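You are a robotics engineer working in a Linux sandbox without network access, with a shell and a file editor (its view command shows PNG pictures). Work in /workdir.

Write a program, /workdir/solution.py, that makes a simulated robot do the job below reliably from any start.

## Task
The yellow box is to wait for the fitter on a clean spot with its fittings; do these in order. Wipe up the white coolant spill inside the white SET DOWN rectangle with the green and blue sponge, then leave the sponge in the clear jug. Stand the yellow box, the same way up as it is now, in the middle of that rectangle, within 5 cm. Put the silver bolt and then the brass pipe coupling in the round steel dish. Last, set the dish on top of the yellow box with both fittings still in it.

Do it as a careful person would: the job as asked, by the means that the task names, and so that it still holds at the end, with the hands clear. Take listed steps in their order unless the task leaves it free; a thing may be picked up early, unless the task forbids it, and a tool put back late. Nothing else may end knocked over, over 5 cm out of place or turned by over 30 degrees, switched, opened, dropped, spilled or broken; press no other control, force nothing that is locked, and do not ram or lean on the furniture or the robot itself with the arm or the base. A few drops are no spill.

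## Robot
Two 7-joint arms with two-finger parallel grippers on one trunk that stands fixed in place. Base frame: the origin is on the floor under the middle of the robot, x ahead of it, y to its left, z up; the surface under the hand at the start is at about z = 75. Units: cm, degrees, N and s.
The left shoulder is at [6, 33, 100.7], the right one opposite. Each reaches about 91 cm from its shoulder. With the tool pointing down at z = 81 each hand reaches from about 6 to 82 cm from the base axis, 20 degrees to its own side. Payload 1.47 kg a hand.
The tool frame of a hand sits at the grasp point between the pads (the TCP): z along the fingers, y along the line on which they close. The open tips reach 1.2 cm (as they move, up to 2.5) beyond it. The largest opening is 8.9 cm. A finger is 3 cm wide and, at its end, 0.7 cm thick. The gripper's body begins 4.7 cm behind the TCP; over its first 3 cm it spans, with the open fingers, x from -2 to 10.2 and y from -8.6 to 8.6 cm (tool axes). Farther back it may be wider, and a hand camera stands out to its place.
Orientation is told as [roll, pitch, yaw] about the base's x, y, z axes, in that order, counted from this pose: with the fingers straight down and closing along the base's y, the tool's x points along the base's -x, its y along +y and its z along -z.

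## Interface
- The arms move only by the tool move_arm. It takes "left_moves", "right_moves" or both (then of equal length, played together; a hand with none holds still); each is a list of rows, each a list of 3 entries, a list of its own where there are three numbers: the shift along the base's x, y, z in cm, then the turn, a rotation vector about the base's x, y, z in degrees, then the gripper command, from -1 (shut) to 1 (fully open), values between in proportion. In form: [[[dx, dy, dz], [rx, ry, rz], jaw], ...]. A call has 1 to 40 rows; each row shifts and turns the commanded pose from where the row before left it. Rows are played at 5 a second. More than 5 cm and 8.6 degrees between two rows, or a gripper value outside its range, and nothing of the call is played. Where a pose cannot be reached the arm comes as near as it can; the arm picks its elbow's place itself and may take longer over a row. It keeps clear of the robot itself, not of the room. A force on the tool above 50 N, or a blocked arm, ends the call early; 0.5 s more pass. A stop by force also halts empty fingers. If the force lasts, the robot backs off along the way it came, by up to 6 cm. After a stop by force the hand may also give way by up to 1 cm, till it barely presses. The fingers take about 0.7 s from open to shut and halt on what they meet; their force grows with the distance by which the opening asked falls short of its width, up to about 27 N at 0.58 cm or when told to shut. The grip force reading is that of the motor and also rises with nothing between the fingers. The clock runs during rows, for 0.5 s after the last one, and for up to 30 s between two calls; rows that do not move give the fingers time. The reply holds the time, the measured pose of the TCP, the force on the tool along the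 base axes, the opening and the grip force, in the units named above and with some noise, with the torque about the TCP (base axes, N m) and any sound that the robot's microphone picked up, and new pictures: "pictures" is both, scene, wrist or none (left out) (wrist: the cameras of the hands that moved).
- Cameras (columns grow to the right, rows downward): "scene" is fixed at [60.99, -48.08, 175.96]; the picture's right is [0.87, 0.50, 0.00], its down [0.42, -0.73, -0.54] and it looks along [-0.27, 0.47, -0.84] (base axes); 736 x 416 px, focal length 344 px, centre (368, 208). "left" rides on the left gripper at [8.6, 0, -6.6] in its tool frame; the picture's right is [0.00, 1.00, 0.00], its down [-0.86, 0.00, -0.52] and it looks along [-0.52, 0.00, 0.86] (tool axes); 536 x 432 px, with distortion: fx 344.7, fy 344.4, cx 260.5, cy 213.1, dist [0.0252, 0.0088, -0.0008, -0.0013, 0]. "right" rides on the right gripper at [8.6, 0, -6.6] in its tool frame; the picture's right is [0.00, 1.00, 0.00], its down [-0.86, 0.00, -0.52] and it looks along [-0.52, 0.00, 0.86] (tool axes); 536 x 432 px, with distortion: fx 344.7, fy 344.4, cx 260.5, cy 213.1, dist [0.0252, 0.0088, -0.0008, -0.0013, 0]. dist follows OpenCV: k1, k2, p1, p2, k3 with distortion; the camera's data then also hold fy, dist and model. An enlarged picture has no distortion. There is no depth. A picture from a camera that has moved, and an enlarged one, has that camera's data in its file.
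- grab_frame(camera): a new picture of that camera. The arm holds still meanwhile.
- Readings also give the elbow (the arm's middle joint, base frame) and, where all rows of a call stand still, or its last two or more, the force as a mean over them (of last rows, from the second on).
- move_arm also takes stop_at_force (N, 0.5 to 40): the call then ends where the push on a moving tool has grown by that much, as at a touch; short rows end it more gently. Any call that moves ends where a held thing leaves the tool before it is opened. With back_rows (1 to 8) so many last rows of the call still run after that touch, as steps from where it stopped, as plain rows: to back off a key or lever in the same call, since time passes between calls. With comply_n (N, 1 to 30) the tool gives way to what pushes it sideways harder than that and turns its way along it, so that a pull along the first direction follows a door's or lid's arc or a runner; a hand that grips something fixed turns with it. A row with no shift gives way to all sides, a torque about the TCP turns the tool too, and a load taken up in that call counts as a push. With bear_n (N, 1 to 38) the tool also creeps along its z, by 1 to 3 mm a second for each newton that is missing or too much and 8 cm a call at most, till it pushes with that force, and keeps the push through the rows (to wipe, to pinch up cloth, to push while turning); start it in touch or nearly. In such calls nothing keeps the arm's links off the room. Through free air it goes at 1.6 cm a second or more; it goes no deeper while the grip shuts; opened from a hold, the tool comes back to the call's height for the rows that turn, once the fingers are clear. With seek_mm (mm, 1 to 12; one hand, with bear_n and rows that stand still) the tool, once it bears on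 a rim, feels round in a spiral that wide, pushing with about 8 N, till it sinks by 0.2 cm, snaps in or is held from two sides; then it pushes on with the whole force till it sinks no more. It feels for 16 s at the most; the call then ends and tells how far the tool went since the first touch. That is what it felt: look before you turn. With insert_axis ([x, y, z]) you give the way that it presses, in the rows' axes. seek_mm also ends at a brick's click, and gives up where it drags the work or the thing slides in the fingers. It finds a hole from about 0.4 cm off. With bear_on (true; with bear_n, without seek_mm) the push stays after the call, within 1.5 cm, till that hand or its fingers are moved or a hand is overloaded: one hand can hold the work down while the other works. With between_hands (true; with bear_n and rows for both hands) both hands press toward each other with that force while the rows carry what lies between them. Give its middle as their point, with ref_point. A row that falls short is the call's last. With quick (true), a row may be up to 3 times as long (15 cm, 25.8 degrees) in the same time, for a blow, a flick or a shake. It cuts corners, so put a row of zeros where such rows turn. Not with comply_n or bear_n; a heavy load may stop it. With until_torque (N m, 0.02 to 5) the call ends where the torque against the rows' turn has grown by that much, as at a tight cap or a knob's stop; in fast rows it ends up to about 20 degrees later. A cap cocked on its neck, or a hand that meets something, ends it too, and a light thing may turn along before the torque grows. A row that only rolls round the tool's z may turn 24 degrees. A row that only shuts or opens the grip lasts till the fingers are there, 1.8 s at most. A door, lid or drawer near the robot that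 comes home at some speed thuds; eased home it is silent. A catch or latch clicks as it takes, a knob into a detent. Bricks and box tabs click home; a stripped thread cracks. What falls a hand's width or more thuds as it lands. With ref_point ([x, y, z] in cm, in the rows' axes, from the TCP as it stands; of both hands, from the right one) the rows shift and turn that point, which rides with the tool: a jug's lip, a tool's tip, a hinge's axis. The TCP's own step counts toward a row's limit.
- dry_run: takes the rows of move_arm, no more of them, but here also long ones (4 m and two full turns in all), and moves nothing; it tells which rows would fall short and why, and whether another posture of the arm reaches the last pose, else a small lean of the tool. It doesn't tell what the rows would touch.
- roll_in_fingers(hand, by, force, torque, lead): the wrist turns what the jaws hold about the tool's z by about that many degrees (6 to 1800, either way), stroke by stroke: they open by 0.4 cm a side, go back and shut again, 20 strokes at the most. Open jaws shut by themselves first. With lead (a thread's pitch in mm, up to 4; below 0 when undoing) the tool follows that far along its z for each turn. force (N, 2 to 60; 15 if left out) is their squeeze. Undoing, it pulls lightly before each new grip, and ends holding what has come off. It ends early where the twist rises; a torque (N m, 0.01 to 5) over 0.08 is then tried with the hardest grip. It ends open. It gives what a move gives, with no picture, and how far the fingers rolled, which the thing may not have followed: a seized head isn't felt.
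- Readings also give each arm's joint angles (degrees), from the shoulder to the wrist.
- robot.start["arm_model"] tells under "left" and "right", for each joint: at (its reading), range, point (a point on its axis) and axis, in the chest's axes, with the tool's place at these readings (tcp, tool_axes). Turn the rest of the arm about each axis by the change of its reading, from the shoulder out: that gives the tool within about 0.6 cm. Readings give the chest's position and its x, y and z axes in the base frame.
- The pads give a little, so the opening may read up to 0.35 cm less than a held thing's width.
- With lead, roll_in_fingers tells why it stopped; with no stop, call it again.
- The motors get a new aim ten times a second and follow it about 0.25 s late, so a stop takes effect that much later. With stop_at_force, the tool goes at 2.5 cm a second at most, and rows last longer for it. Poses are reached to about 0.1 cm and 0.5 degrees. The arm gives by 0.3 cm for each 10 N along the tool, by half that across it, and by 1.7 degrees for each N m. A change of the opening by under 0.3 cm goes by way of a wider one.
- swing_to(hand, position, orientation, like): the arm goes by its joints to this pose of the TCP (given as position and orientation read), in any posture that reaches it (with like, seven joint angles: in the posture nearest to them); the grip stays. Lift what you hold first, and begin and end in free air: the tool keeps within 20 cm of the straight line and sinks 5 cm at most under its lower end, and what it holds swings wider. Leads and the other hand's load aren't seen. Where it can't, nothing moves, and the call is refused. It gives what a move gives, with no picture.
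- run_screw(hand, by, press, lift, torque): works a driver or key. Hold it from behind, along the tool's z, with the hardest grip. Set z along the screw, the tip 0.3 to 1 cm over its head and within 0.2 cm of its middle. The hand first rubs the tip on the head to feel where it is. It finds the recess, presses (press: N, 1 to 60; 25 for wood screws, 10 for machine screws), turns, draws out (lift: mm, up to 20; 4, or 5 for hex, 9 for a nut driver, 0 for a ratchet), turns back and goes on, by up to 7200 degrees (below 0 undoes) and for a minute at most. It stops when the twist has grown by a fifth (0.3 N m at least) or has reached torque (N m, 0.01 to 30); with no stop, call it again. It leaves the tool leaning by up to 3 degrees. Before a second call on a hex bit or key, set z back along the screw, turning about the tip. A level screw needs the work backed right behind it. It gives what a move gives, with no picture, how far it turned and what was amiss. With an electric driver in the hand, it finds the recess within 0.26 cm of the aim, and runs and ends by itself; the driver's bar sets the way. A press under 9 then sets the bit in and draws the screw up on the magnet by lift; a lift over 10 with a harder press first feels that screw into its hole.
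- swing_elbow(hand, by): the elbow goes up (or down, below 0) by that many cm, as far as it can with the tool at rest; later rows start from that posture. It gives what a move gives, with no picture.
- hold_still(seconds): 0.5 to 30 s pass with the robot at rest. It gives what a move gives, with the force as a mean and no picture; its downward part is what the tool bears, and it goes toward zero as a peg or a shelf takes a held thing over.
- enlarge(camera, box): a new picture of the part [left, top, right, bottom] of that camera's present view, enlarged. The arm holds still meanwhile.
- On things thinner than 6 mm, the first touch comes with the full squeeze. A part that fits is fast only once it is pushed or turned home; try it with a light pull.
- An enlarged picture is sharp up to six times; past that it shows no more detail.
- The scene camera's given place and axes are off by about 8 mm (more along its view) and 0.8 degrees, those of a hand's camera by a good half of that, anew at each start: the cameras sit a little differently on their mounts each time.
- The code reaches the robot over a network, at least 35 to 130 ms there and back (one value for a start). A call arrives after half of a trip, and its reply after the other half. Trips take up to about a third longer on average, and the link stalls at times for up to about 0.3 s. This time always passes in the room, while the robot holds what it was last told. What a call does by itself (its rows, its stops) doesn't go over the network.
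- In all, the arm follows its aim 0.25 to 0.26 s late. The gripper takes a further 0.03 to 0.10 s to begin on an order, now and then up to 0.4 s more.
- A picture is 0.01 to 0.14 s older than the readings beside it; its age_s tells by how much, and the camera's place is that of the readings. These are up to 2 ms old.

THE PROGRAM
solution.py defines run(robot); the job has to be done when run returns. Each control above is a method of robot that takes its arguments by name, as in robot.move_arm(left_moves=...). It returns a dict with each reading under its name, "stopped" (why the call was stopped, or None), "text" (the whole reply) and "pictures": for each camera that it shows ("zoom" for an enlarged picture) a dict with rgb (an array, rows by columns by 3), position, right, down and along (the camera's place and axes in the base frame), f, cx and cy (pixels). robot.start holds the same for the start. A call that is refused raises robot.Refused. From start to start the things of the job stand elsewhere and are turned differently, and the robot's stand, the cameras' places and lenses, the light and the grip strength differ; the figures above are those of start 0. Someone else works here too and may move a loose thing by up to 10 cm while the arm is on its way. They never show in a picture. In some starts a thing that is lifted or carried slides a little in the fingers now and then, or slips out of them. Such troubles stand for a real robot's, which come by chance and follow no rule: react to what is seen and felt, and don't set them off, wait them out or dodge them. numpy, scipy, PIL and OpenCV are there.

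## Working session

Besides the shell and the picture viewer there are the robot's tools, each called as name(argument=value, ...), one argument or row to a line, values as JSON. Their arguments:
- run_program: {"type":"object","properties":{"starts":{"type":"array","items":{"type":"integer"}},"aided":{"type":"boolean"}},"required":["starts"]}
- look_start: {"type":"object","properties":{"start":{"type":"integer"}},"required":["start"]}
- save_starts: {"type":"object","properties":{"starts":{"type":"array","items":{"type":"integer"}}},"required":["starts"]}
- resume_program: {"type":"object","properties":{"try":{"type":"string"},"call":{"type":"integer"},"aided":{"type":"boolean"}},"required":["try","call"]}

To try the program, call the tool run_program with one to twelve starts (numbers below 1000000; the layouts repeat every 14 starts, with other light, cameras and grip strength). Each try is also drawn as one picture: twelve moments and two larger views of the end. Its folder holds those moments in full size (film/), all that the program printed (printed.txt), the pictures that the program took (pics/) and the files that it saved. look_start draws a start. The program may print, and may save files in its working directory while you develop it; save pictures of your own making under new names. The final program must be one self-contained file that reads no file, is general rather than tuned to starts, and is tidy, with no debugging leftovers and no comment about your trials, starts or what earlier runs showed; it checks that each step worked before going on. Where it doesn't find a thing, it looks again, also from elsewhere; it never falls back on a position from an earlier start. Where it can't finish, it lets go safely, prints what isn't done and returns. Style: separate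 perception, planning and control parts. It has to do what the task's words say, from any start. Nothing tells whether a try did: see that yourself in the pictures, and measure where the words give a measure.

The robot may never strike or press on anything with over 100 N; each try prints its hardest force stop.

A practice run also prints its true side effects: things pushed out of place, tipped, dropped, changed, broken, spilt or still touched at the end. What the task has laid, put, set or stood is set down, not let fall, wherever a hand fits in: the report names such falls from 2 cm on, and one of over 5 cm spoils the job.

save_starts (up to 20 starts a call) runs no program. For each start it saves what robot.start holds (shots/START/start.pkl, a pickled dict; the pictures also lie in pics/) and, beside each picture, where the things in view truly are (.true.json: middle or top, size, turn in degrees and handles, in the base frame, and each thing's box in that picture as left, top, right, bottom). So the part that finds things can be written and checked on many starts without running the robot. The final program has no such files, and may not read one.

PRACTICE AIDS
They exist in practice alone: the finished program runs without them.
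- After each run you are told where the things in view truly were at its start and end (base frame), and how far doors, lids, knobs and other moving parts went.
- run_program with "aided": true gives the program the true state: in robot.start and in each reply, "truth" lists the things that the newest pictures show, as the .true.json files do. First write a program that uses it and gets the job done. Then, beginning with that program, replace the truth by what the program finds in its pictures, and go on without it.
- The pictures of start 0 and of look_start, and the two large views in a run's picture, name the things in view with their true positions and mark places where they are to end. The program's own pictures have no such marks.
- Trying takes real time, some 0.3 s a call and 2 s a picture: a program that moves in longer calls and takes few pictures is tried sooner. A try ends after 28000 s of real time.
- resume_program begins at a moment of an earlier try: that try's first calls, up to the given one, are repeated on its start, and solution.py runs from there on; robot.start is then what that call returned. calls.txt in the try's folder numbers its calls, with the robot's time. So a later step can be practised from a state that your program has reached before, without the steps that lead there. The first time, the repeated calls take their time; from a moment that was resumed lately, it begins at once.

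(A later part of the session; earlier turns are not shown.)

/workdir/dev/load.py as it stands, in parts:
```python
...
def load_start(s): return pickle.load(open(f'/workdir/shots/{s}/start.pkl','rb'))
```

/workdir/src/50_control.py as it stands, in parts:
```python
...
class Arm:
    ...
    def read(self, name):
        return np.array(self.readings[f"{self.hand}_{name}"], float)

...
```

View /workdir/start0/pics/000_scene.png

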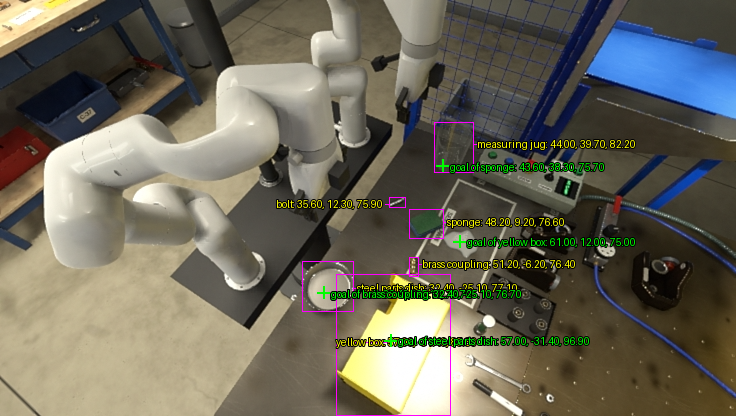

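```bash
cd /workdir; cat dev/load.py; time python3 dev/plantest.py 2>&1 | cut -c1-200
```

```text
import glob,sys,pickle,time
import numpy as np
np.set_printoptions(precision=2,suppress=True,linewidth=170)
for _f in sorted(glob.glob('/workdir/src/*.py')): exec(compile(open(_f).read(),_f,'exec'),globals())
def load_start(s): return pickle.load(open(f'/workdir/shots/{s}/start.pkl','rb'))
0 [61. 12.] {'sponge': (48.0, 9.0, 56), 'box': (57.0, -31.0, 0), 'jug': (44.0, 38.0, 76), 'dish': (32.0, -25.0, 119), 'bolt': (36.0, 12.0, -127), 'coupling': (51.0, -6.0, -65)}
   wipe: left [48.  9. 78.] tilt0 hd56 q[ 29  19   0 125   0  35 -95] -> [64.  4. 78.] tilt0 hd0 rows2 top81 room 6.0/1.9 t0.1
   stow: left [59.  4. 78.] tilt63 hd180 q[  36   34    1  119 -129   44  156] -> [43. 38. 87.] tilt15 hd-140 rows19 top105 room 2.7/2.1 t0.2
   box: right [ 54. -30.  96.] tilt90 hd-110 q[  35   -4  -14  156 -136   70   70] -> [58. 13. 96.] tilt90 hd-102 rows20 top100 room 4.6/1.2 t0.2
   bolt: left [36. 12. 78.] tilt0 hd-127 q[ 35   2   0 152   0  26  88] -> [ 30. -23.  78.] tilt0 hd-127 rows10 top84 room 8.8/1.7 t0.0
   coupling: right [51. -6. 78.] tilt12 hd115 q[ 32  21  -1 128  -3  19  99] -> [ 34. -26.  78.] tilt12 hd-125 rows17 top85 room 1.9/1.9 t0.1
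   dish: right [ 27. -20.  79.] tilt20 hd-133 q[ 45 -21  -4 173 -42  33  31] -> [ 55.  14. 100.] tilt20 hd-113 rows24 top105 room 1.1/1.1 t0.9
1 [66. 12.] {'sponge': (69.0, -11.0, 119), 'box': (62.0, -37.0, 0), 'jug': (37.0, 13.0, -91), 'dish': (38.0, -37.0, 120), 'bolt': (43.0, -18.0, -61), 'coupling': (52.0, -17.0, -149)}
   wipe: right [ 69. -11.  78.] tilt35 hd119 q[ 34  53  -7  74 -35  59 110] -> [69.  4. 78.] tilt35 hd-150 rows4 top81 room 3.4/1.5 t2.7
   stow: left [65.  2. 78.] tilt63 hd-150 q[ 53  51 -14  91 -75  51 134] -> [37. 13. 87.] tilt15 hd-120 rows19 top105 room 2.6/1.1 t0.2
   box: right [ 60. -36.  96.] tilt90 hd-100 q[  15    0  -14  150 -167   61   84] -> [63. 12. 96.] tilt90 hd-92 rows22 top100 room 5.1/1.3 t0.2
   bolt: right [ 43. -18.  78.] tilt0 hd-61 q[ 21   8   0 144   0  28 -98] -> [ 40. -35.  78.] tilt0 hd-61 rows6 top84 room 3.5/1.8 t0.0
   coupling: right [ 52. -17.  78.] tilt0 hd-149 q[ 19  21   0 124   0  35 -12] -> [ 37. -37.  78.] tilt0 hd-59 rows13 top84 room 9.1/1.8 t0.0
   dish: right [ 35. -30.  79.] tilt20 hd-157 q[ 18 -12  -4 165 -44  30  29] -> [ 60.  12. 100.] tilt20 hd-97 rows26 top105 room 1.7/1.7 t0.2
2 [66. 22.] {'sponge': (52.0, 27.0, 69), 'box': (62.0, -26.0, 0), 'jug': (37.0, 15.0, 88), 'dish': (40.0, -29.0, 54), 'bolt': (39.0, -8.0, 178), 'coupling': (48.0, -8.0, 98)}
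   wipe: left [52. 27. 78.] tilt0 hd69 q[   7   17    0  130    0   34 -104] -> [69.  7. 78.] tilt0 hd30 rows2 top81 room 4.2/3.5 t0.2
   stow: left [65.  5. 78.] tilt63 hd-150 q[ 51  48 -14  96 -80  50 137] -> [37. 15. 87.] tilt15 hd-120 rows19 top105 room 3.1/2.1 t0.2
   box: right [ 60. -26.  96.] tilt90 hd-90 q[  39    2  -27  149 -166   61   84] -> [64. 22. 96.] tilt90 hd-98 rows20 top98 room 5.3/2.8 t0.1
   bolt: right [39. -8. 78.] tilt0 hd178 q[ 38  10   0 141   0  29  40] -> [ 40. -32.  78.] tilt0 hd178 rows8 top84 room 6.1/1.8 t0.0
   coupling: right [48. -8. 78.] tilt12 hd98 q[ 34  17  -3 134 -13  18 125] -> [ 40. -27.  78.] tilt12 hd8 rows37 top87 room 7.5/1.8 t0.2
   dish: right [ 38. -22.  79.] tilt20 hd-164 q[ 33   0  -6 151 -33  37  39] -> [ 60.  18. 100.] tilt20 hd-64 rows25 top105 room 1.2/1.2 t0.5
3 [66. 12.] {'sponge': (50.0, 4.0, 42), 'box': (62.0, -33.0, 0), 'jug': (43.0, 23.0, 132), 'dish': (38.0, -28.0, -116), 'bolt': (46.0, -13.0, 125), 'coupling': (36.0, 5.0, 143)}
   wipe: left [50.  4. 78.] tilt0 hd42 q[  33   26    0  114    0   39 -105] -> [64.  4. 78.] tilt0 hd0 rows1 top81 room 6.3/2.6 t0.1
   stow: left [59.  4. 78.] tilt63 hd180 q[  36   34    1  119 -129   44  156] -> [42. 23. 87.] tilt15 hd160 rows19 top105 room 3.0/0.9 t0.2
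   box: right [ 60. -32.  96.] tilt90 hd-100 q[  21    1  -13  150 -160   62   80] -> [64. 13. 96.] tilt90 hd-100 rows18 top98 room 5.1/1.5 t0.1
   bolt: right [ 46. -13.  78.] tilt0 hd125 q[ 26  15   0 134   0  31  81] -> [ 36. -30.  78.] tilt0 hd125 rows8 top87 room 4.5/2.6 t0.0
   coupling: left [35.  5. 78.] tilt12 hd143 q[ 53  10  -4 139 -19  35  28] -> [ 40. -28.  78.] tilt12 hd-67 rows20 top85 room 7.7/1.7 t0.1
   dish: right [ 34. -23.  79.] tilt20 hd-142 q[ 32 -11  -4 164 -44  30  29] -> [ 60.  13. 100.] tilt20 hd-102 rows24 top105 room 1.8/1.8 t0.2
4 [66. 17.] {'sponge': (57.0, -8.0, 82), 'box': (62.0, -32.0, 0), 'jug': (42.0, 35.0, -111), 'dish': (42.0, -44.0, 105), 'bolt': (35.0, -3.0, -116), 'coupling': (34.0, 7.0, 5)}
   wipe: left [57. -8. 78.] tilt0 hd-98 q[ 39  47   0  78   0  54 120] -> [64.  9. 78.] tilt0 hd-0 rows1 top81 room 5.4/3.7 t3.1
   stow: left [59.  9. 78.] tilt63 hd180 q[  23   31    9  125 -137   46  158] -> [42. 34. 87.] tilt15 hd-140 rows19 top105 room 3.0/1.1 t0.2
   box: right [ 60. -31.  96.] tilt90 hd-100 q[  23    1  -13  149 -157   62   79] -> [63. 18. 96.] tilt90 hd-100 rows20 top98 room 5.1/3.2 t0.1
   bolt: right [35. -3. 78.] tilt0 hd-116 q[ 46  10   0 141   0  29 -18] -> [ 45. -45.  78.] tilt0 hd-116 rows12 top84 room 6.0/2.0 t0.0
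   coupling: right [34.  7. 78.] tilt0 hd5 q[  55   21    0  125    0   34 -130] -> [ 41. -43.  78.] tilt0 hd65 rows38 top84 room 9.4/1.7 t0.4
   dish: right [ 43. -37.  79.] tilt20 hd173 q[  9   5  -7 146 -32  38  36] -> [ 60.  16. 100.] tilt20 hd-87 rows28 top105 room 1.2/1.2 t0.5
5 [61. 22.] {'sponge': (56.0, -9.0, 1), 'box': (57.0, -27.0, 0), 'jug': (32.0, 20.0, -103), 'dish': (32.0, -24.0, 90), 'bolt': (28.0, -8.0, 27), 'coupling': (47.0, -6.0, 84)}
   wipe: NONE t0.0
   box: right [ 54. -25.  96.] tilt90 hd-110 q[  42   -1  -14  153 -128   72   68] -> [58. 22. 96.] tilt90 hd-110 rows19 top98 room 4.6/1.4 t0.3
   bolt: right [28. -8. 78.] tilt0 hd27 q[  48   -1    0  156    0   25 -159] -> [ 30. -21.  78.] tilt0 hd27 rows46 top84 room 3.6/1.7 t0.1
   coupling: right [47. -6. 78.] tilt0 hd84 q[ 33  21   0 124   0  35 129] -> [ 32. -25.  78.] tilt0 hd-156 rows16 top84 room 9.2/1.7 t0.1
   dish: right [ 28. -18.  79.] tilt20 hd-150 q[ 51 -11  -5 163 -34  39  44] -> [ 55.  20. 100.] tilt20 hd-90 rows25 top105 room 1.2/1.2 t0.8
6 [61. 12.] {'sponge': (52.0, -6.0, 149), 'box': (57.0, -36.0, 0), 'jug': (44.0, 36.0, 159), 'dish': (33.0, -38.0, -78), 'bolt': (43.0, -12.0, -98), 'coupling': (54.0, -15.0, 16)}
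   wipe: right [52. -6. 78.] tilt20 hd149 q[ 41  24  -7 121 -31  31  93] -> [59.  4. 78.] tilt20 hd180 rows1 top81 room 3.4/2.2 t1.5
   stow: left [54.  4. 78.] tilt63 hd180 q[  39   29    3  128 -126   48  158] -> [44. 37. 87.] tilt15 hd160 rows16 top101 room 3.0/1.5 t0.1
   box: left [ 54. -35.  96.] tilt90 hd-100 q[  68   64   -4   53 -104   59 -148] -> [60. 12. 96.] tilt90 hd-92 rows22 top100 room 5.1/1.2 t2.3
   bolt: right [ 43. -12.  78.] tilt0 hd-98 q[ 29  11   0 139   0  29 -53] -> [ 36. -39.  78.] tilt0 hd-98 rows8 top84 room 4.6/2.0 t0.0
   coupling: right [ 54. -15.  78.] tilt0 hd-164 q[ 20  25   0 119   0  37   4] -> [ 32. -38.  78.] tilt0 hd-104 rows9 top84 room 7.0/1.7 t0.0
   dish: right [ 31. -45.  79.] tilt20 hd-21 q[-42 -11   5 163  34  38 136] -> [ 61.   5. 100.] tilt20 hd-21 rows54 top105 room 1.5/1.5 t1.0
7 [56. 12.] {'sponge': (59.0, -2.0, 117), 'box': (52.0, -35.0, 0), 'jug': (29.0, 15.0, -15), 'dish': (32.0, -35.0, -147), 'bolt': (48.0, -10.0, 41), 'coupling': (30.0, -20.0, -3)}
   wipe: right [59. -2. 78.] tilt20 hd117 q[ 39  43  -4  87 -21  55 112] -> [54.  4. 78.] tilt20 hd-150 rows4 top81 room 2.2/2.2 t0.8
   stow: left [50.  2. 78.] tilt63 hd-150 q[ 65  37 -10 114 -76  60 147] -> [28. 15. 87.] tilt15 hd160 rows20 top105 room 3.0/1.9 t0.3
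   box: NONE t2.7
   bolt: right [ 48. -10.  78.] tilt0 hd41 q[ 29  20   0 126   0  34 168] -> [ 30. -33.  78.] tilt0 hd41 rows8 top84 room 4.3/1.6 t0.0
   coupling: right [ 31. -20.  78.] tilt12 hd-3 q[  36   -9   -3  161  -17   36 -129] -> [ 34. -36.  78.] tilt12 hd-123 rows19 top87 room 3.6/1.5 t0.1
   dish: right [ 28. -41.  79.] tilt20 hd146 q[-34 -24   5 175  41  34 -32] -> [ 53.   5. 100.] tilt20 hd146 rows27 top105 room 1.7/1.7 t0.8
8 [66. 17.] {'sponge': (58.0, 27.0, 34), 'box': (62.0, -29.0, 0), 'jug': (40.0, 37.0, 135), 'dish': (44.0, -33.0, 88), 'bolt': (58.0, -10.0, 57), 'coupling': (37.0, -12.0, 117)}
   wipe: left [58. 27. 78.] tilt0 hd34 q[   6   26    0  115    0   39 -140] -> [64.  9. 78.] tilt0 hd0 rows1 top81 room 6.8/3.7 t0.1
   stow: left [59.  9. 78.] tilt63 hd180 q[  23   31    9  125 -137   46  158] -> [40. 38. 87.] tilt15 hd160 rows19 top105 room 3.0/1.1 t0.2
   box: right [ 60. -28.  96.] tilt90 hd-100 q[  27    2  -12  148 -152   63   77] -> [63. 18. 96.] tilt90 hd-100 rows21 top100 room 5.1/2.5 t0.1
   bolt: right [ 58. -10.  78.] tilt0 hd57 q[ 24  33   0 104   0  43 147] -> [ 41. -32.  78.] tilt0 hd57 rows8 top84 room 9.2/2.0 t0.0
   coupling: right [ 37. -12.  78.] tilt0 hd117 q[ 35   5   0 149   0  27  98] -> [ 45. -34.  78.] tilt0 hd57 rows9 top84 room 7.1/1.7 t0.0
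   dish: right [ 40. -39.  79.] tilt20 hd150 q[-22  -2   5 156  44  29 -26] -> [ 63.  10. 100.] tilt20 hd150 rows28 top105 room 1.6/1.6 t0.3
9 [66. 17.] {'sponge': (63.0, -1.0, 29), 'box': (62.0, -32.0, 0), 'jug': (40.0, 31.0, 155), 'dish': (37.0, -40.0, -1), 'bolt': (49.0, -24.0, 12), 'coupling': (52.0, -1.0, 113)}
   wipe: right [63. -1. 78.] tilt35 hd-151 q[ 31  38  -2 114  -4  -7   5] -> [69.  9. 78.] tilt35 hd180 rows6 top81 room 4.0/3.4 t2.3
   stow: left [64.  9. 78.] tilt63 hd180 q[  24   36    5  115 -138   40  156] -> [39. 31. 87.] tilt15 hd160 rows19 top105 room 3.0/2.0 t0.1
   box: right [ 60. -31.  96.] tilt90 hd-100 q[  22    1  -13  150 -159   62   80] -> [64. 18. 96.] tilt90 hd-108 rows20 top98 room 5.1/1.5 t0.2
   bolt: right [ 49. -24.  78.] tilt0 hd-168 q[ 11  14   0 135   0  31  -1] -> [ 37. -37.  78.] tilt0 hd-168 rows6 top84 room 8.7/1.8 t0.0
   coupling: right [52. -1. 78.] tilt12 hd113 q[ 37  26  -1 119  -5  23 107] -> [ 38. -42.  78.] tilt12 hd-157 rows12 top85 room 3.5/1.7 t0.1
   dish: right [ 31. -43.  79.] tilt20 hd117 q[-40 -20  17 173  60  25 -16] -> [ 60.  13. 100.] tilt20 hd117 rows31 top105 room 1.6/1.6 t0.2
10 [56. 22.] {'sponge': (58.0, -4.0, 11), 'box': (52.0, -23.0, 0), 'jug': (29.0, 24.0, 57), 'dish': (29.0, -10.0, -141), 'bolt': (48.0, 2.0, 147), 'coupling': (36.0, 9.0, -39)}
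   wipe: NONE t0.0
   box: left [ 50. -23.  96.] tilt90 hd-90 q[  74   42   -6   90 -101   72 -136] -> [54. 22. 96.] tilt90 hd-82 rows21 top100 room 5.3/1.4 t0.8
   bolt: left [48.  1. 78.] tilt12 hd147 q[ 44  27  -3 114 -16  42  20] -> [ 28. -12.  78.] tilt12 hd147 rows8 top85 room 2.4/1.8 t0.1
   coupling: left [36.  9. 78.] tilt0 hd141 q[ 39   6   0 147   0  27   0] -> [30. -9. 78.] tilt0 hd141 rows6 top84 room 4.7/1.7 t0.0
   dish: right [23. -6. 79.] tilt20 hd-125 q[ 72  -2  -6 154 -34  37  40] -> [ 50.  21. 100.] tilt20 hd-85 rows22 top105 room 1.7/1.7 t0.4
11 [61. 17.] {'sponge': (61.0, 2.0, 122), 'box': (63.0, -20.0, 0), 'jug': (31.0, 25.0, 28), 'dish': (38.0, -38.0, -144), 'bolt': (40.0, -9.0, 60), 'coupling': (44.0, 8.0, -34)}
   wipe: left [61.  2. 78.] tilt0 hd-58 q[ 29  44   0  84   0  52 151] -> [64.  9. 78.] tilt0 hd30 rows4 top81 room 4.4/1.9 t0.1
   stow: left [60.  7. 78.] tilt63 hd-150 q[ 52  41 -12 108 -84  52 144] -> [31. 25. 87.] tilt15 hd-160 rows15 top101 room 1.9/1.5 t0.1
   box: right [ 60. -20.  96.] tilt90 hd-90 q[  31    5  -11  145 -157   61   79] -> [59. 17. 96.] tilt90 hd-90 rows16 top98 room 5.3/1.7 t0.1
   bolt: right [40. -9. 78.] tilt0 hd60 q[ 35  10   0 142   0  29 155] -> [ 35. -37.  78.] tilt0 hd60 rows8 top84 room 10.8/1.6 t0.0
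   coupling: right [44.  8. 78.] tilt0 hd-34 q[ 47  31   0 108   0  41 -99] -> [ 39. -39.  78.] tilt0 hd-124 rows12 top84 room 3.5/1.7 t0.2
   dish: right [ 33. -44.  79.] tilt20 hd140 q[-34 -11   5 165  44  30 -29] -> [ 57.  11. 100.] tilt20 hd140 rows29 top105 room 1.5/1.5 t1.3
12 [66. 17.] {'sponge': (54.0, -13.0, 5), 'box': (62.0, -32.0, 0), 'jug': (36.0, 34.0, -4), 'dish': (36.0, -39.0, 7), 'bolt': (46.0, -24.0, -32), 'coupling': (40.0, -10.0, 111)}
   wipe: left [ 54. -13.  78.] tilt35 hd-175 q[ 59  42 -11  97 -47  30  95] -> [64.  9. 78.] tilt35 hd180 rows1 top81 room 0.8/0.8 t3.4
   stow: left [59.  9. 78.] tilt63 hd180 q[  23   31    9  125 -137   46  158] -> [35. 34. 87.] tilt15 hd180 rows18 top105 room 3.0/2.1 t0.1
   box: right [ 60. -31.  96.] tilt90 hd-100 q[  22    1  -13  150 -158   62   80] -> [64. 18. 96.] tilt90 hd-100 rows20 top98 room 5.1/3.0 t0.1
   bolt: right [ 46. -24.  78.] tilt0 hd-32 q[  13    9    0  143    0   28 -135] -> [ 37. -37.  78.] tilt0 hd-32 rows4 top84 room 4.5/1.6 t0.0
   coupling: right [ 40. -10.  78.] tilt0 hd111 q[ 34  10   0 141   0  29 103] -> [ 35. -40.  78.] tilt0 hd141 rows9 top84 room 9.4/1.6 t0.0
   dish: right [ 31. -45.  79.] tilt20 hd138 q[-37 -15   4 168  44  31 -30] -> [ 62.  11. 100.] tilt20 hd138 rows31 top105 room 1.3/1.3 t1.0
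13 [61. 17.] {'sponge': (57.0, -11.0, 37), 'box': (57.0, -31.0, 0), 'jug': (34.0, 39.0, -157), 'dish': (33.0, -41.0, -174), 'bolt': (31.0, -13.0, 61), 'coupling': (28.0, 17.0, 85)}
   wipe: left [ 57. -11.  78.] tilt20 hd-143 q[33 61  3 53 17 73 65] -> [59.  9. 78.] tilt20 hd-0 rows1 top81 room 1.2/1.2 t1.2
   stow: left [54.  9. 78.] tilt63 hd180 q[  27   26   10  134 -135   50  161] -> [34. 39. 87.] tilt15 hd-160 rows19 top105 room 3.0/2.1 t0.2
   box: right [ 54. -29.  96.] tilt90 hd-110 q[  37   -4  -14  156 -134   71   70] -> [58. 19. 96.] tilt90 hd-110 rows20 top98 room 4.6/3.0 t0.1
   bolt: right [ 31. -13.  78.] tilt0 hd61 q[ 38  -4   0 160   0  24 157] -> [ 31. -40.  78.] tilt0 hd61 rows8 top84 room 10.8/2.0 t0.0
   coupling: right [28. 17. 78.] tilt0 hd85 q[ 66  30   0 110   0  40 161] -> [ 34. -42.  78.] tilt0 hd55 rows15 top84 room 9.0/1.7 t0.3
   dish: right [ 30. -47.  79.] tilt20 hd154 q[-50 -10  10 162  35  39 -44] -> [ 59.  10. 100.] tilt20 hd154 rows31 top105 room 1.5/1.5 t1.3
real	0m44.287s
user	0m44.046s
sys	0m0.324s
```

```bash
cd /workdir; ls runs; grep -rhi "stop" runs/*/printed.txt runs/*/trace.txt 2>/dev/null | cut -c1-260 | head -20; head -30 runs/004*/calls.txt 2>/dev/null | cut -c1-200; python3 - <<'E'
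exec(open('/workdir/dev/load.py').read())
for s in range(0,20,2):
    st=load_start(s); p=st['pictures']['scene']; print(s,np.round(p['position'],1),np.round(p['along'],2),p['f'],p.get('dist'),st['left_position'],st['right_position'],st['chest position'])
print(st['arm_model']['right']['range'],st['arm_model']['left']['range'])
E
```

```text
002_start3
003_start3
004_start3
005_start100
006_start101
007_start101
008_start102
008_start103
008_start104
008_start105
008_start106
008_start107
008_start108
008_start109
008_start110
008_start111
008_start112
008_start113
t11.4 left pos[65.98, 1.98, 78.85] ori[-0.1, 0.0, 0.0] F[0.1, -0.9, 1.5] T[-0.02, 0.0, -0.02] gap4.71 g7.0 q[30.0, 52.8, -4.3, 67.9, 4.1, 59.5, -154.7] want [66.  2. 77.] stopped in row 7 (left hand): the force on the tool changed by as much as was asked; the 
1 1.8 s move_arm
2 4.2 s move_arm
3 6.0 s move_arm
4 7.1 s move_arm
5 8.9 s move_arm
6 9.1 s enlarge
7 11.4 s move_arm
8 14.8 s move_arm
9 14.9 s enlarge
10 15.2 s grab_frame
11 18.8 s move_arm
12 18.9 s enlarge
13 20.1 s move_arm
14 23.5 s move_arm
15 23.6 s enlarge
16 25.3 s move_arm
17 28.8 s move_arm
18 28.9 s enlarge
19 30.4 s move_arm
20 31.6 s move_arm
21 32.5 s move_arm
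22 34.4 s move_arm
23 36.5 s move_arm
24 36.6 s grab_frame
25 40.0 s move_arm
26 43.8 s move_arm
27 46.1 s move_arm
28 47.5 s move_arm
29 47.6 s grab_frame
30 49.8 s move_arm
0 [ 61.  -48.1 176. ] [-0.27  0.47 -0.84] 343.7 None [37.32, 11.92, 119.49] [33.66, -20.01, 119.38] [0.0, 0.01, 100.7]
2 [107.4  61.1 153. ] [-0.54 -0.52 -0.67] 369.8 None [37.51, 11.23, 116.22] [34.2, -19.05, 118.87] [0.02, 0.01, 100.72]
4 [117.  -25.6 169.6] [-0.71  0.23 -0.66] 546.6 None [37.44, 11.56, 114.76] [33.2, -20.74, 120.78] [0.0, 0.01, 100.72]
6 [106.5  -4.1 169.7] [-0.64  0.02 -0.77] 478.9 None [38.38, 7.81, 112.19] [31.28, -23.55, 116.58] [0.0, -0.02, 100.7]
8 [126.8  -1.2 202.4] [-0.61  0.03 -0.79] 571.5 None [36.37, 14.48, 119.96] [36.03, -15.33, 112.33] [-0.01, 0.01, 100.7]
10 [104.2 -21.2 167.5] [-0.67  0.27 -0.69] 484.1 None [36.04, 15.29, 117.29] [37.52, -11.19, 121.28] [-0.0, -0.01, 100.69]
12 [118.3  18.4 166.1] [-0.65 -0.16 -0.74] 428.7 None [31.73, 4.36, 115.46] [29.5, -25.78, 118.25] [0.01, 0.01, 100.69]
14 [ 97.1  -3.9 174. ] [-0.58  0.05 -0.81] 469.2 None [37.15, 12.34, 113.13] [33.76, -19.84, 116.91] [-0.01, -0.02, 100.7]
16 [100.3  54.4 166.3] [-0.46 -0.45 -0.77] 364.1 None [36.87, 13.14, 114.01] [34.91, -17.75, 119.12] [0.02, 0.02, 100.7]
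18 [104.9  38.5 170.7] [-0.54 -0.28 -0.79] 399.9 None [38.32, 7.94, 114.29] [33.39, -20.44, 114.78] [-0.0, 0.0, 100.69]
[[-175.0, 175.0], [-116.0, 118.0], [-175.0, 175.0], [-3.0, 181.0], [-175.0, 175.0], [-95.0, 178.0], [-175.0, 175.0]] [[-175.0, 175.0], [-116.0, 118.0], [-175.0, 175.0], [-3.0, 181.0], [-175.0, 175.0], [-95.0, 178.0], [-175.0, 175.0]]
```

```bash
cd /workdir; cat dev/e3.py dev/e4.py dev/e5.py; for d in runs/00[3-6]*; do echo == $d; cut -c1-230 $d/printed.txt | head -40; done | head -120
```

```text
def run(robot):
    x=X(robot); sc=robot.start['pictures']['scene']
    T=truth(robot.start)
    def zoomat(P,half,name):
        u=proj(sc,P); k=sc['f']*half/((np.array(P)-sc['position'])@sc['along'])
        r=x.zoom('scene',[max(0,u[0]-k),max(0,u[1]-k),min(736,u[0]+k),min(416,u[1]+k)],name); print(name,[ {k:v for k,v in t.items() if k!='box'} for t in r['truth'] if t['name'] in('sponge',)]); return r
    c=np.array(T['sponge']['centre']); g=np.array(T['fixture table set-down area']['top']); j=np.array(T['measuring jug']['centre'])
    x.go('left',[c[0],c[1],105],down(42))
    x.go('left',[c[0],c[1],78.4],step=3)
    x.grip('left',0)
    x.go('left',[c[0],c[1],81],step=2)
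    x.go('left',[g[0],g[1]-10,81],down(0)); zoomat(g,12,'w0')
    x.go('left',[g[0],g[1]-10,77],step=0.5,stop_at_force=4)
    z=x.pose('left')[0][2]
    x.go('left',[g[0],g[1]+10,z],step=1.5); zoomat(g,12,'w1'); x.snap('left','w1l')
    x.go('left',[g[0],g[1]-10,z],step=1.5); zoomat(g,12,'w2')
    x.go('left',[g[0]-2.5,g[1]-10,z],step=1.5)
    x.go('left',[g[0]-2.5,g[1]+10,z],step=1.5); zoomat(g,12,'w3')
    x.go('left',[g[0]+2.5,g[1]+10,z],step=1.5)
    x.go('left',[g[0]+2.5,g[1]-10,z],step=1.5); zoomat(g,12,'w4')
    x.go('left',[g[0],g[1]-10,81],step=1.5)
    yaw=-5
    P=np.array([g[0],g[1]-5,z+0.3]); u=np.array([np.cos(np.radians(yaw)),np.sin(np.radians(yaw)),0])
    x.go('left',P+[0,0,2],down(yaw)); x.go('left',P); x.grip('left',1)
    x.go('left',P+[0,0,15]); x.snap('left','w5')
    Q=P-u*4.0; Q[2]=77.7
    x.go('left',Q+[0,0,15]-u*3,down(yaw+180,-0)) if False else None
    R=down(yaw,60)@np.diag([-1,-1,1.])
    x.go('left',Q+[0,0,22],down(yaw+90));x.go('left',Q+[0,0,22],down(yaw+179))
    x.go('left',Q+[0,0,15],R)
    x.go('left',Q+[0,0,3],R);x.snap('left','r0')
    x.go('left',Q,step=0.5,stop_at_force=4); x.grip('left',-0.3); zoomat(Q,12,'r1');x.snap('left','r1l')
    x.go('left',Q+[0,0,25],step=3); zoomat(Q+[0,0,25],12,'r2')
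    x.go('left',[j[0]+1,j[1]-1,103],down(yaw+180,0)); zoomat([j[0],j[1],95],14,'r3'); x.snap('left','r3l')
def run(robot):
    x=X(robot); T=truth(robot.start); log=[]
    g=np.array(T['fixture table set-down area']['top']); g[2]=0
    def keep(tag,r):
        for c,p in r['pictures'].items():
            log.append(dict(tag=tag,cam=c,pic=p,last={k:v for k,v in r.items() if k not in('pictures','text','arm_model')}))
    keep('V0',robot.start)
    def both(tag,L,Rr,pics='wrist'):
        n=max(len(x.rows('left',*L)),len(x.rows('right',*Rr)))
        z=[[[0,0,0],[0,0,0],1.]]
        x.last=robot.move_arm(left_moves=x.rows('left',*L,n=n)+z,right_moves=x.rows('right',*Rr,n=n)+z,pictures=pics)
        x.show('left',L[0]); x.show('right',Rr[0]); keep(tag,x.last)
    def tool(yaw,lean): return Rot.from_euler('y',-lean,degrees=True).as_matrix()@down(yaw)
    both('V1',(g+[-20,8,120],tool(0,-18)),(g+[-20,-48,120],tool(0,-18)))
    both('V1b',(g+[-14,14,114],tool(90,0)),(g+[-22,-36,118],tool(35,0)),'none')
    both('V2',(g+[-6,10,110],tool(178,20)),(g+[-20,-22,118],down(70,-10)))
    j=np.array(T['measuring jug']['centre']); d=np.array(T['steel parts dish']['centre']); j[2]=d[2]=0
    both('C1',(j+[-1,0,103],tool(178,0)),(d+[6,0,104],tool(0,0)))
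    b=np.array(T['bolt']['centre']); c=np.array(T['brass coupling']['centre']); b[2]=c[2]=0
    both('C1b',(j+[0,3,112],tool(90,0)),(d+[6,0,110],tool(0,0)),'none')
    both('C2',(g+[-18,20,110],tool(20,-18)),(b+[0,0,104],tool(0,0)))
    pickle.dump(log,open('log.pkl','wb'))
def run(robot):
    robot=Spy(robot); T=robot.T
    rd=dict(robot.start); L,R=[Arm(robot,rd,h) for h in HANDS]
    g=np.array(T['fixture table set-down area']['top'])
    def view(arm,tag,p,*a):
        goal=Pose(np.array(p,float),tool_axes(*a)); q=arm.model.posture(goal)
        if q is None: print(tag,'no posture'); return
        why=arm.swing(goal,q)
        if why: print(tag,why)
        robot.tag=tag; r=robot.grab_frame(camera=arm.hand)
        e=arm.pose.p-goal.p
    at=lambda n,z:np.array([*T[n]['centre'][:2],z])
    view(L,'L1',g+[-20,6,44],35,18)
    view(R,'R1',g+[-20,-46,44],-30,18)
    view(R,'R2',g+[-16,-26,38],-180,20)
    view(L,'L2',g+[-8,10,36],180,20)
    view(R,'Rd',at('steel parts dish',104)+[-5,0,0],180,0)
    j=at('measuring jug',105)
    view(L,'Lj1',j,180,0)
    view(L,'Lj2',j+[3,-6,5],100,5)
    view(R,'Rb',at('bolt',104)+[0,0,0],-120,0)
    robot.save()
== runs/003_start3
t2.9 left pos[50.19, 3.66, 88.67] ori[-0.2, 0.0, 42.0] F[0.6, -0.1, 0.1] T[0.03, 0.02, -0.01] gap8.88 g0.1 q[46.6, 16.6, -14.1, 110.1, 5.1, 53.7, -108.0] want [50.3  3.7 88.6] 
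t5.2 left pos[50.38, 3.8, 77.85] ori[-0.1, 0.0, 42.0] F[0.9, -0.5, 0.0] T[-0.03, 0.0, 0.01] gap8.88 g0.0 q[46.1, 27.8, -13.4, 114.0, 10.0, 39.1, -111.6] want [50.3  3.7 77.8] 
t7.7 left pos[50.4, 3.76, 77.85] ori[-0.2, 0.0, 42.0] F[0.9, 0.1, 1.5] T[0.02, 0.05, -0.01] gap6.24 g1.9 q[46.1, 27.8, -13.4, 114.0, 10.0, 39.0, -111.6]   
t9.3 left pos[50.45, 3.71, 77.91] ori[-0.3, 0.0, 42.0] F[-0.2, -0.2, 4.0] T[-0.03, 0.02, -0.02] gap5.49 g6.1 q[46.1, 27.8, -13.4, 114.0, 10.0, 39.0, -111.6]   
t10.9 left pos[50.48, 3.72, 78.0] ori[-0.4, 0.0, 42.0] F[0.0, 1.3, 4.9] T[0.02, -0.01, 0.0] gap4.76 g8.3 q[46.1, 27.7, -13.4, 114.0, 10.0, 39.0, -111.6]   
t12.8 left pos[50.51, 3.71, 78.1] ori[-0.4, -0.1, 42.0] F[-1.1, -0.4, 6.2] T[0.03, 0.04, -0.02] gap3.54 g12.4 q[46.2, 27.6, -13.5, 114.0, 9.9, 39.0, -111.4]   
t14.4 left pos[50.54, 3.65, 78.25] ori[-0.4, 0.2, 42.0] F[0.3, 1.8, 7.1] T[0.0, 0.0, 0.02] gap2.28 g26.6 q[45.9, 27.6, -13.2, 113.7, 10.0, 39.5, -111.6]   
s1 [{'name': 'sponge', 'centre': [50.5, 3.6, 76.6], 'corners': [[49.6, -1.3, 75.4], [55.5, 4.5, 76.1], [52.0, 8.5, 76.0], [45.5, 2.7, 76.1]], 'top_z': 78.3}, {'name': 'yellow box', 'centre': [62.0, -32.8, 85.8], 'size': [15.6, 25.
t16.4 left pos[50.17, 3.98, 84.2] ori[0.0, -0.1, 42.0] F[-0.2, 0.0, 0.5] T[0.02, -0.01, -0.03] gap2.25 g24.3 q[46.5, 20.4, -14.1, 112.9, 6.5, 47.4, -109.1] want [50.3  3.7 84.6] 
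s2 [{'name': 'sponge', 'centre': [50.1, 3.9, 82.0], 'corners': [[48.7, -1.0, 81.4], [55.1, 4.7, 81.5], [51.5, 8.8, 81.5], [45.1, 3.0, 81.5]], 'top_z': 83.9}, {'name': 'yellow box', 'centre': [62.0, -32.8, 85.8], 'size': [15.6, 25.
t18.3 left pos[50.2, 3.95, 84.22] ori[0.0, -0.2, 42.0] F[-0.6, 0.9, -0.9] T[-0.01, -0.01, 0.0] gap2.21 g24.4 q[46.5, 20.4, -14.1, 112.9, 6.5, 47.3, -109.1]   
t19.8 left pos[50.54, 3.47, 78.35] ori[-0.4, -0.2, 42.1] F[-0.9, 1.4, 9.9] T[0.01, 0.03, 0.04] gap2.27 g26.2 q[46.6, 27.6, -13.7, 113.5, 9.8, 39.5, -111.0] want [50.3  3.7 77.9] 
t22.6 left pos[50.62, 3.49, 78.52] ori[-0.4, -0.2, 42.2] F[0.3, -0.5, -0.4] T[0.01, 0.0, 0.02] gap8.87 g0.2 q[46.5, 27.4, -13.7, 113.4, 9.6, 39.8, -110.9]   
t26.2 left pos[34.35, 34.93, 117.25] ori[0.4, 0.2, -0.2] F[0.0, 0.3, -0.3] T[-0.01, 0.03, 0.03] gap8.87 g0.1 q[39.2, -38.1, -24.2, 111.7, -15.4, 103.7, -164.0] want [ 35  35 118] 
every row is in reach
t31.1 right pos[49.61, -32.85, 96.5] ori[90.0, -0.3, -90.0] F[-0.2, -0.6, 1.1] T[-0.02, 0.01, 0.03] gap3.58 g0.0 q[106.6, -88.3, -103.2, 166.3, -12.2, -93.2, -175.5] want [ 49.7 -32.8  96.4] 
t33.2 right pos[59.79, -32.69, 96.52] ori[90.0, 0.2, -90.0] F[-0.3, 0.3, -0.1] T[0.01, 0.02, -0.02] gap3.58 g0.0 q[118.6, -71.5, -108.1, 146.8, -7.4, -84.1, -154.4] want [ 59.7 -32.8  96.4] 
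t35.1 right pos[59.75, -32.73, 96.53] ori[90.0, 0.1, -90.0] F[0.1, 0.3, 0.1] T[0.0, 0.02, 0.01] gap3.58 g0.1 q[118.5, -71.5, -108.1, 146.9, -7.4, -84.1, -154.5]   
t36.9 right pos[59.74, -32.74, 96.5] ori[89.9, 0.0, -90.0] F[-0.4, 0.4, -0.2] T[-0.05, 0.05, -0.26] gap0.2 g25.0 q[118.5, -71.4, -108.1, 146.9, -7.4, -84.1, -154.5]   
t38.5 right pos[59.74, -32.74, 96.5] ori[89.9, 0.0, -90.0] F[-0.3, -1.4, -0.1] T[-0.08, 0.0, 0.18] gap0.2 g24.8 q[118.5, -71.4, -108.1, 146.9, -7.4, -84.1, -154.5]   
t40.7 right pos[59.74, -32.89, 100.39] ori[89.8, -0.2, -90.0] F[-0.6, -0.1, -11.1] T[0.03, 0.49, 0.02] gap0.2 g24.3 q[115.5, -65.0, -101.7, 148.5, -0.2, -81.4, -152.8] want [ 59.7 -32.8 100.4] 
t42.3 right pos[59.75, -32.91, 100.44] ori[89.9, -0.2, -90.0] F[-0.4, -0.3, -10.7] T[0.02, 0.47, 0.01] gap0.2 g25.7 q[115.5, -65.0, -101.7, 148.5, -0.1, -81.3, -152.7]   
b2 [{'name': 'sponge', 'centre': [50.4, 3.7, 76.6], 'corners': [[49.1, -1.5, 75.3], [55.7, 4.5, 76.7], [51.7, 9.0, 77.9], [45.1, 2.9, 75.3]], 'top_z': 78.2}, {'name': 'yellow box', 'centre': [61.9, -33.0, 89.7], 'size': [15.6, 25.
t48.3 right pos[59.75, -32.91, 100.43] ori[89.9, -0.2, -90.0] F[-0.5, 0.7, -9.6] T[0.0, 0.43, 0.02] gap0.2 g24.9 q[115.5, -65.0, -101.7, 148.5, -0.1, -81.3, -152.7]   
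b3 [{'name': 'sponge', 'centre': [50.4, 3.7, 76.6], 'corners': [[49.1, -1.5, 75.3], [55.7, 4.5, 76.7], [51.7, 9.0, 77.9], [45.1, 2.9, 75.3]], 'top_z': 78.2}, {'name': 'yellow box', 'centre': [61.9, -33.0, 89.7], 'size': [15.6, 25.
t50.1 right pos[59.69, -32.67, 96.58] ori[90.0, -0.1, -90.0] F[-0.2, -0.4, -9.7] T[0.08, 0.39, 0.01] gap0.2 g25.2 q[119.3, -69.2, -109.3, 147.0, -7.2, -84.5, -152.1] want [ 59.7 -32.8  96.6] 
t52.7 right pos[59.69, -32.64, 96.55] ori[90.0, -0.1, -90.0] F[0.2, -0.1, 0.1] T[0.01, 0.0, 0.0] gap3.58 g0.0 q[119.4, -69.2, -109.4, 146.9, -7.2, -84.5, -152.0]   
t54.5 right pos[49.62, -33.03, 96.49] ori[90.0, -0.1, -90.0] F[0.4, -0.2, 0.3] T[-0.02, -0.02, 0.0] gap3.58 g0.0 q[108.9, -78.2, -106.4, 165.9, -11.8, -94.7, -164.6] want [ 49.7 -32.8  96.4] 
== runs/004_start3
t1.8 left pos[50.34, 3.71, 105.05] ori[0.1, -0.1, 41.9] F[0.5, -0.3, 0.4] T[0.05, 0.01, -0.01] gap8.88 g0.1 q[47.4, 10.8, -15.7, 90.3, 2.8, 79.3, -106.6] want [ 50.3   3.7 105. ] 
t4.2 left pos[50.45, 3.7, 78.41] ori[0.1, -0.1, 41.8] F[0.1, 0.0, 0.3] T[0.05, 0.0, 0.0] gap8.88 g0.1 q[45.7, 27.3, -13.0, 113.6, 9.0, 40.1, -111.0] want [50.3  3.7 78.4] 
t6.0 left pos[50.48, 3.68, 78.69] ori[-0.1, -0.2, 41.8] F[0.3, 0.9, 2.8] T[-0.05, 0.01, 0.01] gap4.69 g7.0 q[45.8, 27.0, -13.0, 113.7, 8.9, 40.1, -110.9]   
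t7.1 left pos[50.22, 3.74, 80.78] ori[0.0, -0.2, 41.8] F[-0.6, 0.1, -0.6] T[0.02, 0.03, -0.02] gap4.65 g5.7 q[46.1, 24.2, -13.3, 113.8, 7.7, 42.8, -110.0] want [50.3  3.7 81. ] 
t8.9 left pos[65.94, 2.02, 80.94] ori[-0.1, 0.2, 0.4] F[0.3, 0.7, 0.1] T[0.02, -0.02, 0.0] gap4.65 g5.6 q[30.3, 51.2, -4.9, 67.2, 4.5, 61.9, -154.5] want [66.  2. 81.] 
w0 [{'name': 'sponge', 'centre': [65.8, 2.0, 78.5], 'corners': [[61.5, -1.1, 77.3], [70.1, -1.1, 77.2], [70.1, 5.2, 77.2], [61.5, 5.1, 77.3]], 'top_z': 80.2}]
t11.4 left pos[65.98, 1.98, 78.85] ori[-0.1, 0.0, 0.0] F[0.1, -0.9, 1.5] T[-0.02, 0.0, -0.02] gap4.71 g7.0 q[30.0, 52.8, -4.3, 67.9, 4.1, 59.5, -154.7] want [66.  2. 77.] stopped in row 7 (left hand): the force on the tool changed
t14.8 left pos[65.86, 21.96, 78.88] ori[-0.2, 0.0, 0.0] F[-0.2, -0.1, 1.8] T[-0.02, -0.03, -0.01] gap4.71 g7.0 q[14.9, 38.8, -5.6, 92.5, 4.9, 48.9, -172.6] want [66.  22.  78.8] 
w1 [{'name': 'sponge', 'centre': [65.8, 21.9, 76.7], 'corners': [[61.4, 18.8, 75.5], [70.1, 18.8, 75.5], [70.2, 24.9, 75.4], [61.4, 25.0, 75.4]], 'top_z': 78.3}]
t18.8 left pos[66.18, 1.99, 78.84] ori[0.0, 0.1, 0.0] F[0.1, 0.5, 3.4] T[0.04, 0.03, 0.05] gap4.71 g6.7 q[28.1, 53.2, -1.4, 67.1, 1.3, 59.8, -153.3] want [66.   2.  78.8] 
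w2 [{'name': 'sponge', 'centre': [66.0, 2.1, 76.7], 'corners': [[61.6, -1.0, 75.4], [70.4, -1.0, 75.4], [70.4, 5.1, 75.4], [61.7, 5.2, 75.5]], 'top_z': 78.3}]
t20.1 left pos[63.52, 2.0, 78.8] ori[-0.1, 0.0, 0.0] F[0.9, -0.2, 3.2] T[0.01, -0.03, -0.03] gap4.71 g6.9 q[29.0, 47.5, -1.0, 77.3, 1.0, 55.1, -152.2] want [63.5  2.  78.8] 
t23.5 left pos[63.35, 22.02, 78.88] ori[-0.2, 0.1, 0.0] F[-0.7, -0.9, 2.1] T[-0.01, -0.01, -0.01] gap4.71 g6.5 q[14.5, 34.5, -4.2, 99.9, 3.6, 45.8, -171.6] want [63.5 22.  78.8] 
w3 [{'name': 'sponge', 'centre': [63.3, 22.0, 76.7], 'corners': [[58.9, 18.9, 75.4], [67.6, 18.8, 75.5], [67.7, 25.0, 75.4], [58.9, 25.1, 75.4]], 'top_z': 78.3}]
t25.3 left pos[68.66, 22.08, 78.81] ori[-0.1, 0.2, 0.0] F[-1.5, 0.3, 2.2] T[0.01, 0.05, 0.01] gap4.71 g6.9 q[12.5, 44.1, -3.5, 83.3, 3.3, 52.8, -172.0] want [68.5 22.  78.8] 
t28.8 left pos[68.32, 1.93, 78.85] ori[0.0, 0.1, 0.0] F[-0.2, 0.5, 1.2] T[0.0, 0.0, 0.0] gap4.71 g5.9 q[27.4, 59.0, -1.8, 56.5, 1.8, 64.6, -154.3] want [68.5  2.  78.8] 
w4 [{'name': 'sponge', 'centre': [68.2, 1.9, 76.7], 'corners': [[63.8, -1.1, 75.4], [72.6, -1.2, 75.4], [72.6, 5.0, 75.4], [63.9, 5.1, 75.4]], 'top_z': 78.3}]
t30.4 left pos[66.1, 2.08, 80.89] ori[-0.1, 0.1, 0.0] F[0.6, 0.4, 0.1] T[-0.04, 0.02, -0.03] gap4.67 g5.5 q[28.2, 51.2, -1.6, 67.0, 1.5, 61.8, -153.5] want [66.  2. 81.] 
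t31.6 left pos[66.05, 6.97, 81.19] ori[0.0, 0.0, -4.7] F[0.8, -0.8, 0.1] T[-0.02, 0.02, 0.0] gap4.67 g5.8 q[25.2, 45.9, -2.6, 76.0, 2.1, 58.2, -162.4] want [66.   7.  81.1] 
t32.5 left pos[65.96, 7.04, 79.11] ori[0.1, 0.1, -4.7] F[0.4, -0.1, 0.2] T[0.0, 0.04, 0.0] gap4.67 g5.7 q[25.0, 47.3, -2.3, 77.0, 2.0, 55.8, -162.4] want [66.   7.  79.1] 
t34.4 left pos[65.98, 7.05, 79.15] ori[0.1, 0.0, -4.7] F[-0.4, 0.1, -0.3] T[-0.02, 0.01, 0.01] gap8.88 g0.0 q[25.0, 47.3, -2.3, 77.0, 2.0, 55.8, -162.4]   
t36.5 left pos[65.83, 6.89, 94.02] ori[0.1, 0.1, -4.7] F[0.0, -0.3, 0.3] T[-0.01, 0.01, 0.03] gap8.88 g0.1 q[24.0, 39.3, -0.7, 65.6, 0.4, 75.2, -161.3] want [66.   7.  94.1] 
t40.0 left pos[62.2, 7.49, 99.69] ori[0.2, 0.3, 84.9] F[0.4, 1.1, -0.8] T[-0.02, 0.03, 0.03] gap8.88 g0.0 q[35.0, 30.4, -15.6, 71.7, 8.2, 79.0, -75.2] want [62.   7.3 99.7] 
t43.8 left pos[61.89, 7.34, 99.76] ori[-0.1, -0.3, 174.1] F[0.1, 0.3, 0.1] T[0.03, 0.07, -0.03] gap8.88 g0.1 q[46.6, 32.8, -32.7, 71.7, 17.2, 80.6, 9.3] want [62.   7.3 99.7] 
t46.1 left pos[62.05, 7.36, 92.82] ori[-0.4, 59.8, 174.7] F[0.2, 0.6, 0.8] T[-0.01, -0.03, 0.03] gap8.88 g0.0 q[92.1, 43.1, -71.7, 132.9, -12.1, -23.6, 55.7] want [62.   7.3 92.7] 
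t47.5 left pos[61.96, 7.3, 80.71] ori[0.5, 60.2, 175.5] F[-0.3, -0.8, 0.0] T[0.02, 0.05, 0.0] gap8.88 g0.0 q[83.4, 63.0, -58.4, 129.4, 0.0, -35.5, 61.3] want [62.   7.3 80.7] 
t49.8 left pos[62.13, 7.39, 77.59] ori[0.4, 60.2, 175.4] F[0.0, -0.3, 0.1] T[0.02, -0.02, 0.0] gap8.88 g0.1 q[81.6, 68.1, -55.6, 127.0, 3.2, -37.2, 62.1] want [62.   7.3 77.7] 
t52.2 left pos[62.11, 7.35, 77.72] ori[0.6, 60.6, 175.5] F[-1.0, 0.6, 3.6] T[-0.01, -0.05, -0.02] gap3.39 g8.8 q[81.8, 68.3, -55.8, 127.1, 3.6, -37.5, 62.2]   
r1 [{'name': 'sponge', 'centre': [66.4, 7.0, 76.6], 'corners': [[70.6, 3.6, 77.9], [71.1, 9.6, 77.9], [62.0, 9.1, 75.3], [61.7, 5.6, 75.3]], 'top_z': 78.3}]
t55.2 left pos[61.92, 7.5, 102.69] ori[0.6, 60.4, 175.5] F[0.3, 0.1, -0.4] T[-0.02, 0.0, -0.02] gap3.39 g8.1 q[105.5, 29.6, -85.3, 131.3, -11.6, -11.0, 44.7] want [ 62.    7.3 102.7] 
r2 [{'name': 'sponge', 'centre': [66.2, 7.1, 101.2], 'corners': [[70.5, 3.7, 102.3], [71.0, 9.7, 102.3], [61.8, 9.2, 100.3], [61.5, 5.5, 100.3]], 'top_z': 103.1}]
t57.9 left pos[42.73, 22.99, 103.05] ori[0.1, 0.1, 174.8] F[0.6, 0.2, -0.5] T[-0.02, 0.04, -0.01] gap3.39 g8.4 q[147.7, 25.9, -140.5, 125.2, 16.7, 75.8, -5.2] want [ 42.8  23.  103. ] 
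r3 [{'name': 'sponge', 'centre': [43.7, 22.9, 98.6], 'corners': [[46.6, 19.7, 95.2], [47.2, 25.7, 95.3], [40.7, 25.0, 102.1], [40.4, 21.4, 102.1]], 'top_z': 103.5}]
== runs/005_start100
t2.1 left pos[46.14, 29.88, 120.08] ori[0.1, 18.0, -0.1] F[-0.3, -0.2, -0.6] T[-0.02, 0.02, 0.02] gap8.88 g0.0 q[-0.6, 9.5, 5.3, 64.0, 0.5, 124.5, -175.2] want [ 46.  30. 120.] 
t2.1 right pos[46.31, -26.13, 119.93] ori[0.1, 18.1, 0.0] F[-0.4, 0.0, -0.6] T[-0.03, 0.01, -0.02] gap8.9 g0.1 q[29.2, 11.9, -27.0, 62.4, 7.3, 125.0, -174.9] want [ 46. -26. 120.] 
t7.5 left pos[51.9, 36.04, 113.82] ori[0.0, 0.0, 90.1] F[0.1, 0.6, 0.3] T[0.0, -0.01, 0.0] gap8.88 g0.0 q[-3.5, -1.9, -0.3, 90.9, 0.0, 91.0, -93.7] want [ 52.  36. 114.] 
t7.5 right pos[43.69, -13.84, 117.96] ori[-0.3, 0.1, 35.0] F[-0.1, 0.4, 1.0] T[0.02, 0.02, -0.03] gap8.9 g0.1 q[-45.3, 46.7, 121.3, 85.3, -43.9, 115.9, -151.3] want [ 44. -14. 118.] 
t10.2 left pos[59.37, 32.45, 110.45] ori[-2.2, 18.4, 170.2] F[0.4, 0.4, -1.2] T[0.02, -0.02, -0.06] gap8.88 g0.0 q[-3.5, -4.0, 3.7, 104.8, 1.3, 60.6, -9.7] want [ 60.  32. 110.] 
t10.2 right pos[45.54, -2.31, 118.03] ori[-0.4, 8.3, 64.0] F[0.5, 0.0, -0.6] T[0.05, -0.02, -0.01] gap8.9 g0.0 q[8.4, 57.5, 123.1, 47.4, -82.9, 142.9, -175.4] want [ 46.   0. 118.] 
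t13.0 left pos[36.16, 16.69, 102.73] ori[0.3, 0.3, 177.9] F[0.1, -0.7, -0.2] T[0.02, 0.01, 0.03] gap8.88 g0.1 q[6.4, -28.4, 17.8, 132.5, 8.8, 74.5, 17.7] want [ 36.2  16.8 103. ] 
t13.0 right pos[46.19, -29.09, 104.17] ori[0.2, 0.1, -0.1] F[-0.8, -0.2, 0.4] T[0.01, 0.0, 0.02] gap8.9 g0.0 q[-47.3, 96.3, 140.8, 110.8, -74.6, 139.3, -112.3] want [ 46.4 -29.3 104. ] 
t16.0 left pos[37.21, 19.75, 112.18] ori[-0.2, 0.0, 90.0] F[-0.2, 0.0, -0.2] T[-0.02, 0.01, 0.01] gap8.88 g0.0 q[22.3, -25.9, 0.6, 116.3, 0.1, 89.4, -67.2] want [ 37.2  19.8 112. ] 
t16.0 right pos[46.73, -29.62, 109.78] ori[-0.2, -0.3, -0.1] F[0.2, -0.7, -1.2] T[0.01, 0.02, 0.02] gap8.9 g0.0 q[-44.8, 87.5, 143.6, 100.8, -72.4, 141.4, -114.3] want [ 46.4 -29.3 110. ] 
t18.7 left pos[48.03, 42.17, 109.67] ori[6.3, 16.8, 20.7] F[0.1, -0.2, 0.1] T[-0.03, -0.01, 0.06] gap8.88 g0.0 q[16.8, 7.6, -29.9, 85.8, -0.4, 105.0, -173.7] want [ 48.  42. 110.] 
t18.7 right pos[38.48, -7.81, 103.87] ori[0.0, 0.0, 0.3] F[-0.5, -0.3, 0.4] T[0.01, 0.02, -0.04] gap8.9 g0.2 q[-25.2, 86.4, 131.3, 111.2, -68.4, 126.3, -85.8] want [ 38.6  -7.7 104. ] 
== runs/006_start101
Traceback (most recent call last):
  File "solution.py", line 479, in run
    view(L,'L1',g+[-20,6,44],35,18)
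    ~~~~^^^^^^^^^^^^^^^^^^^^^^^^^^^
  File "solution.py", line 476, in view
    e=np.array(r[arm.hand+'_position'])-goal.p
               ~^^^^^^^^^^^^^^^^^^^^^^
KeyError: 'left_position'
```

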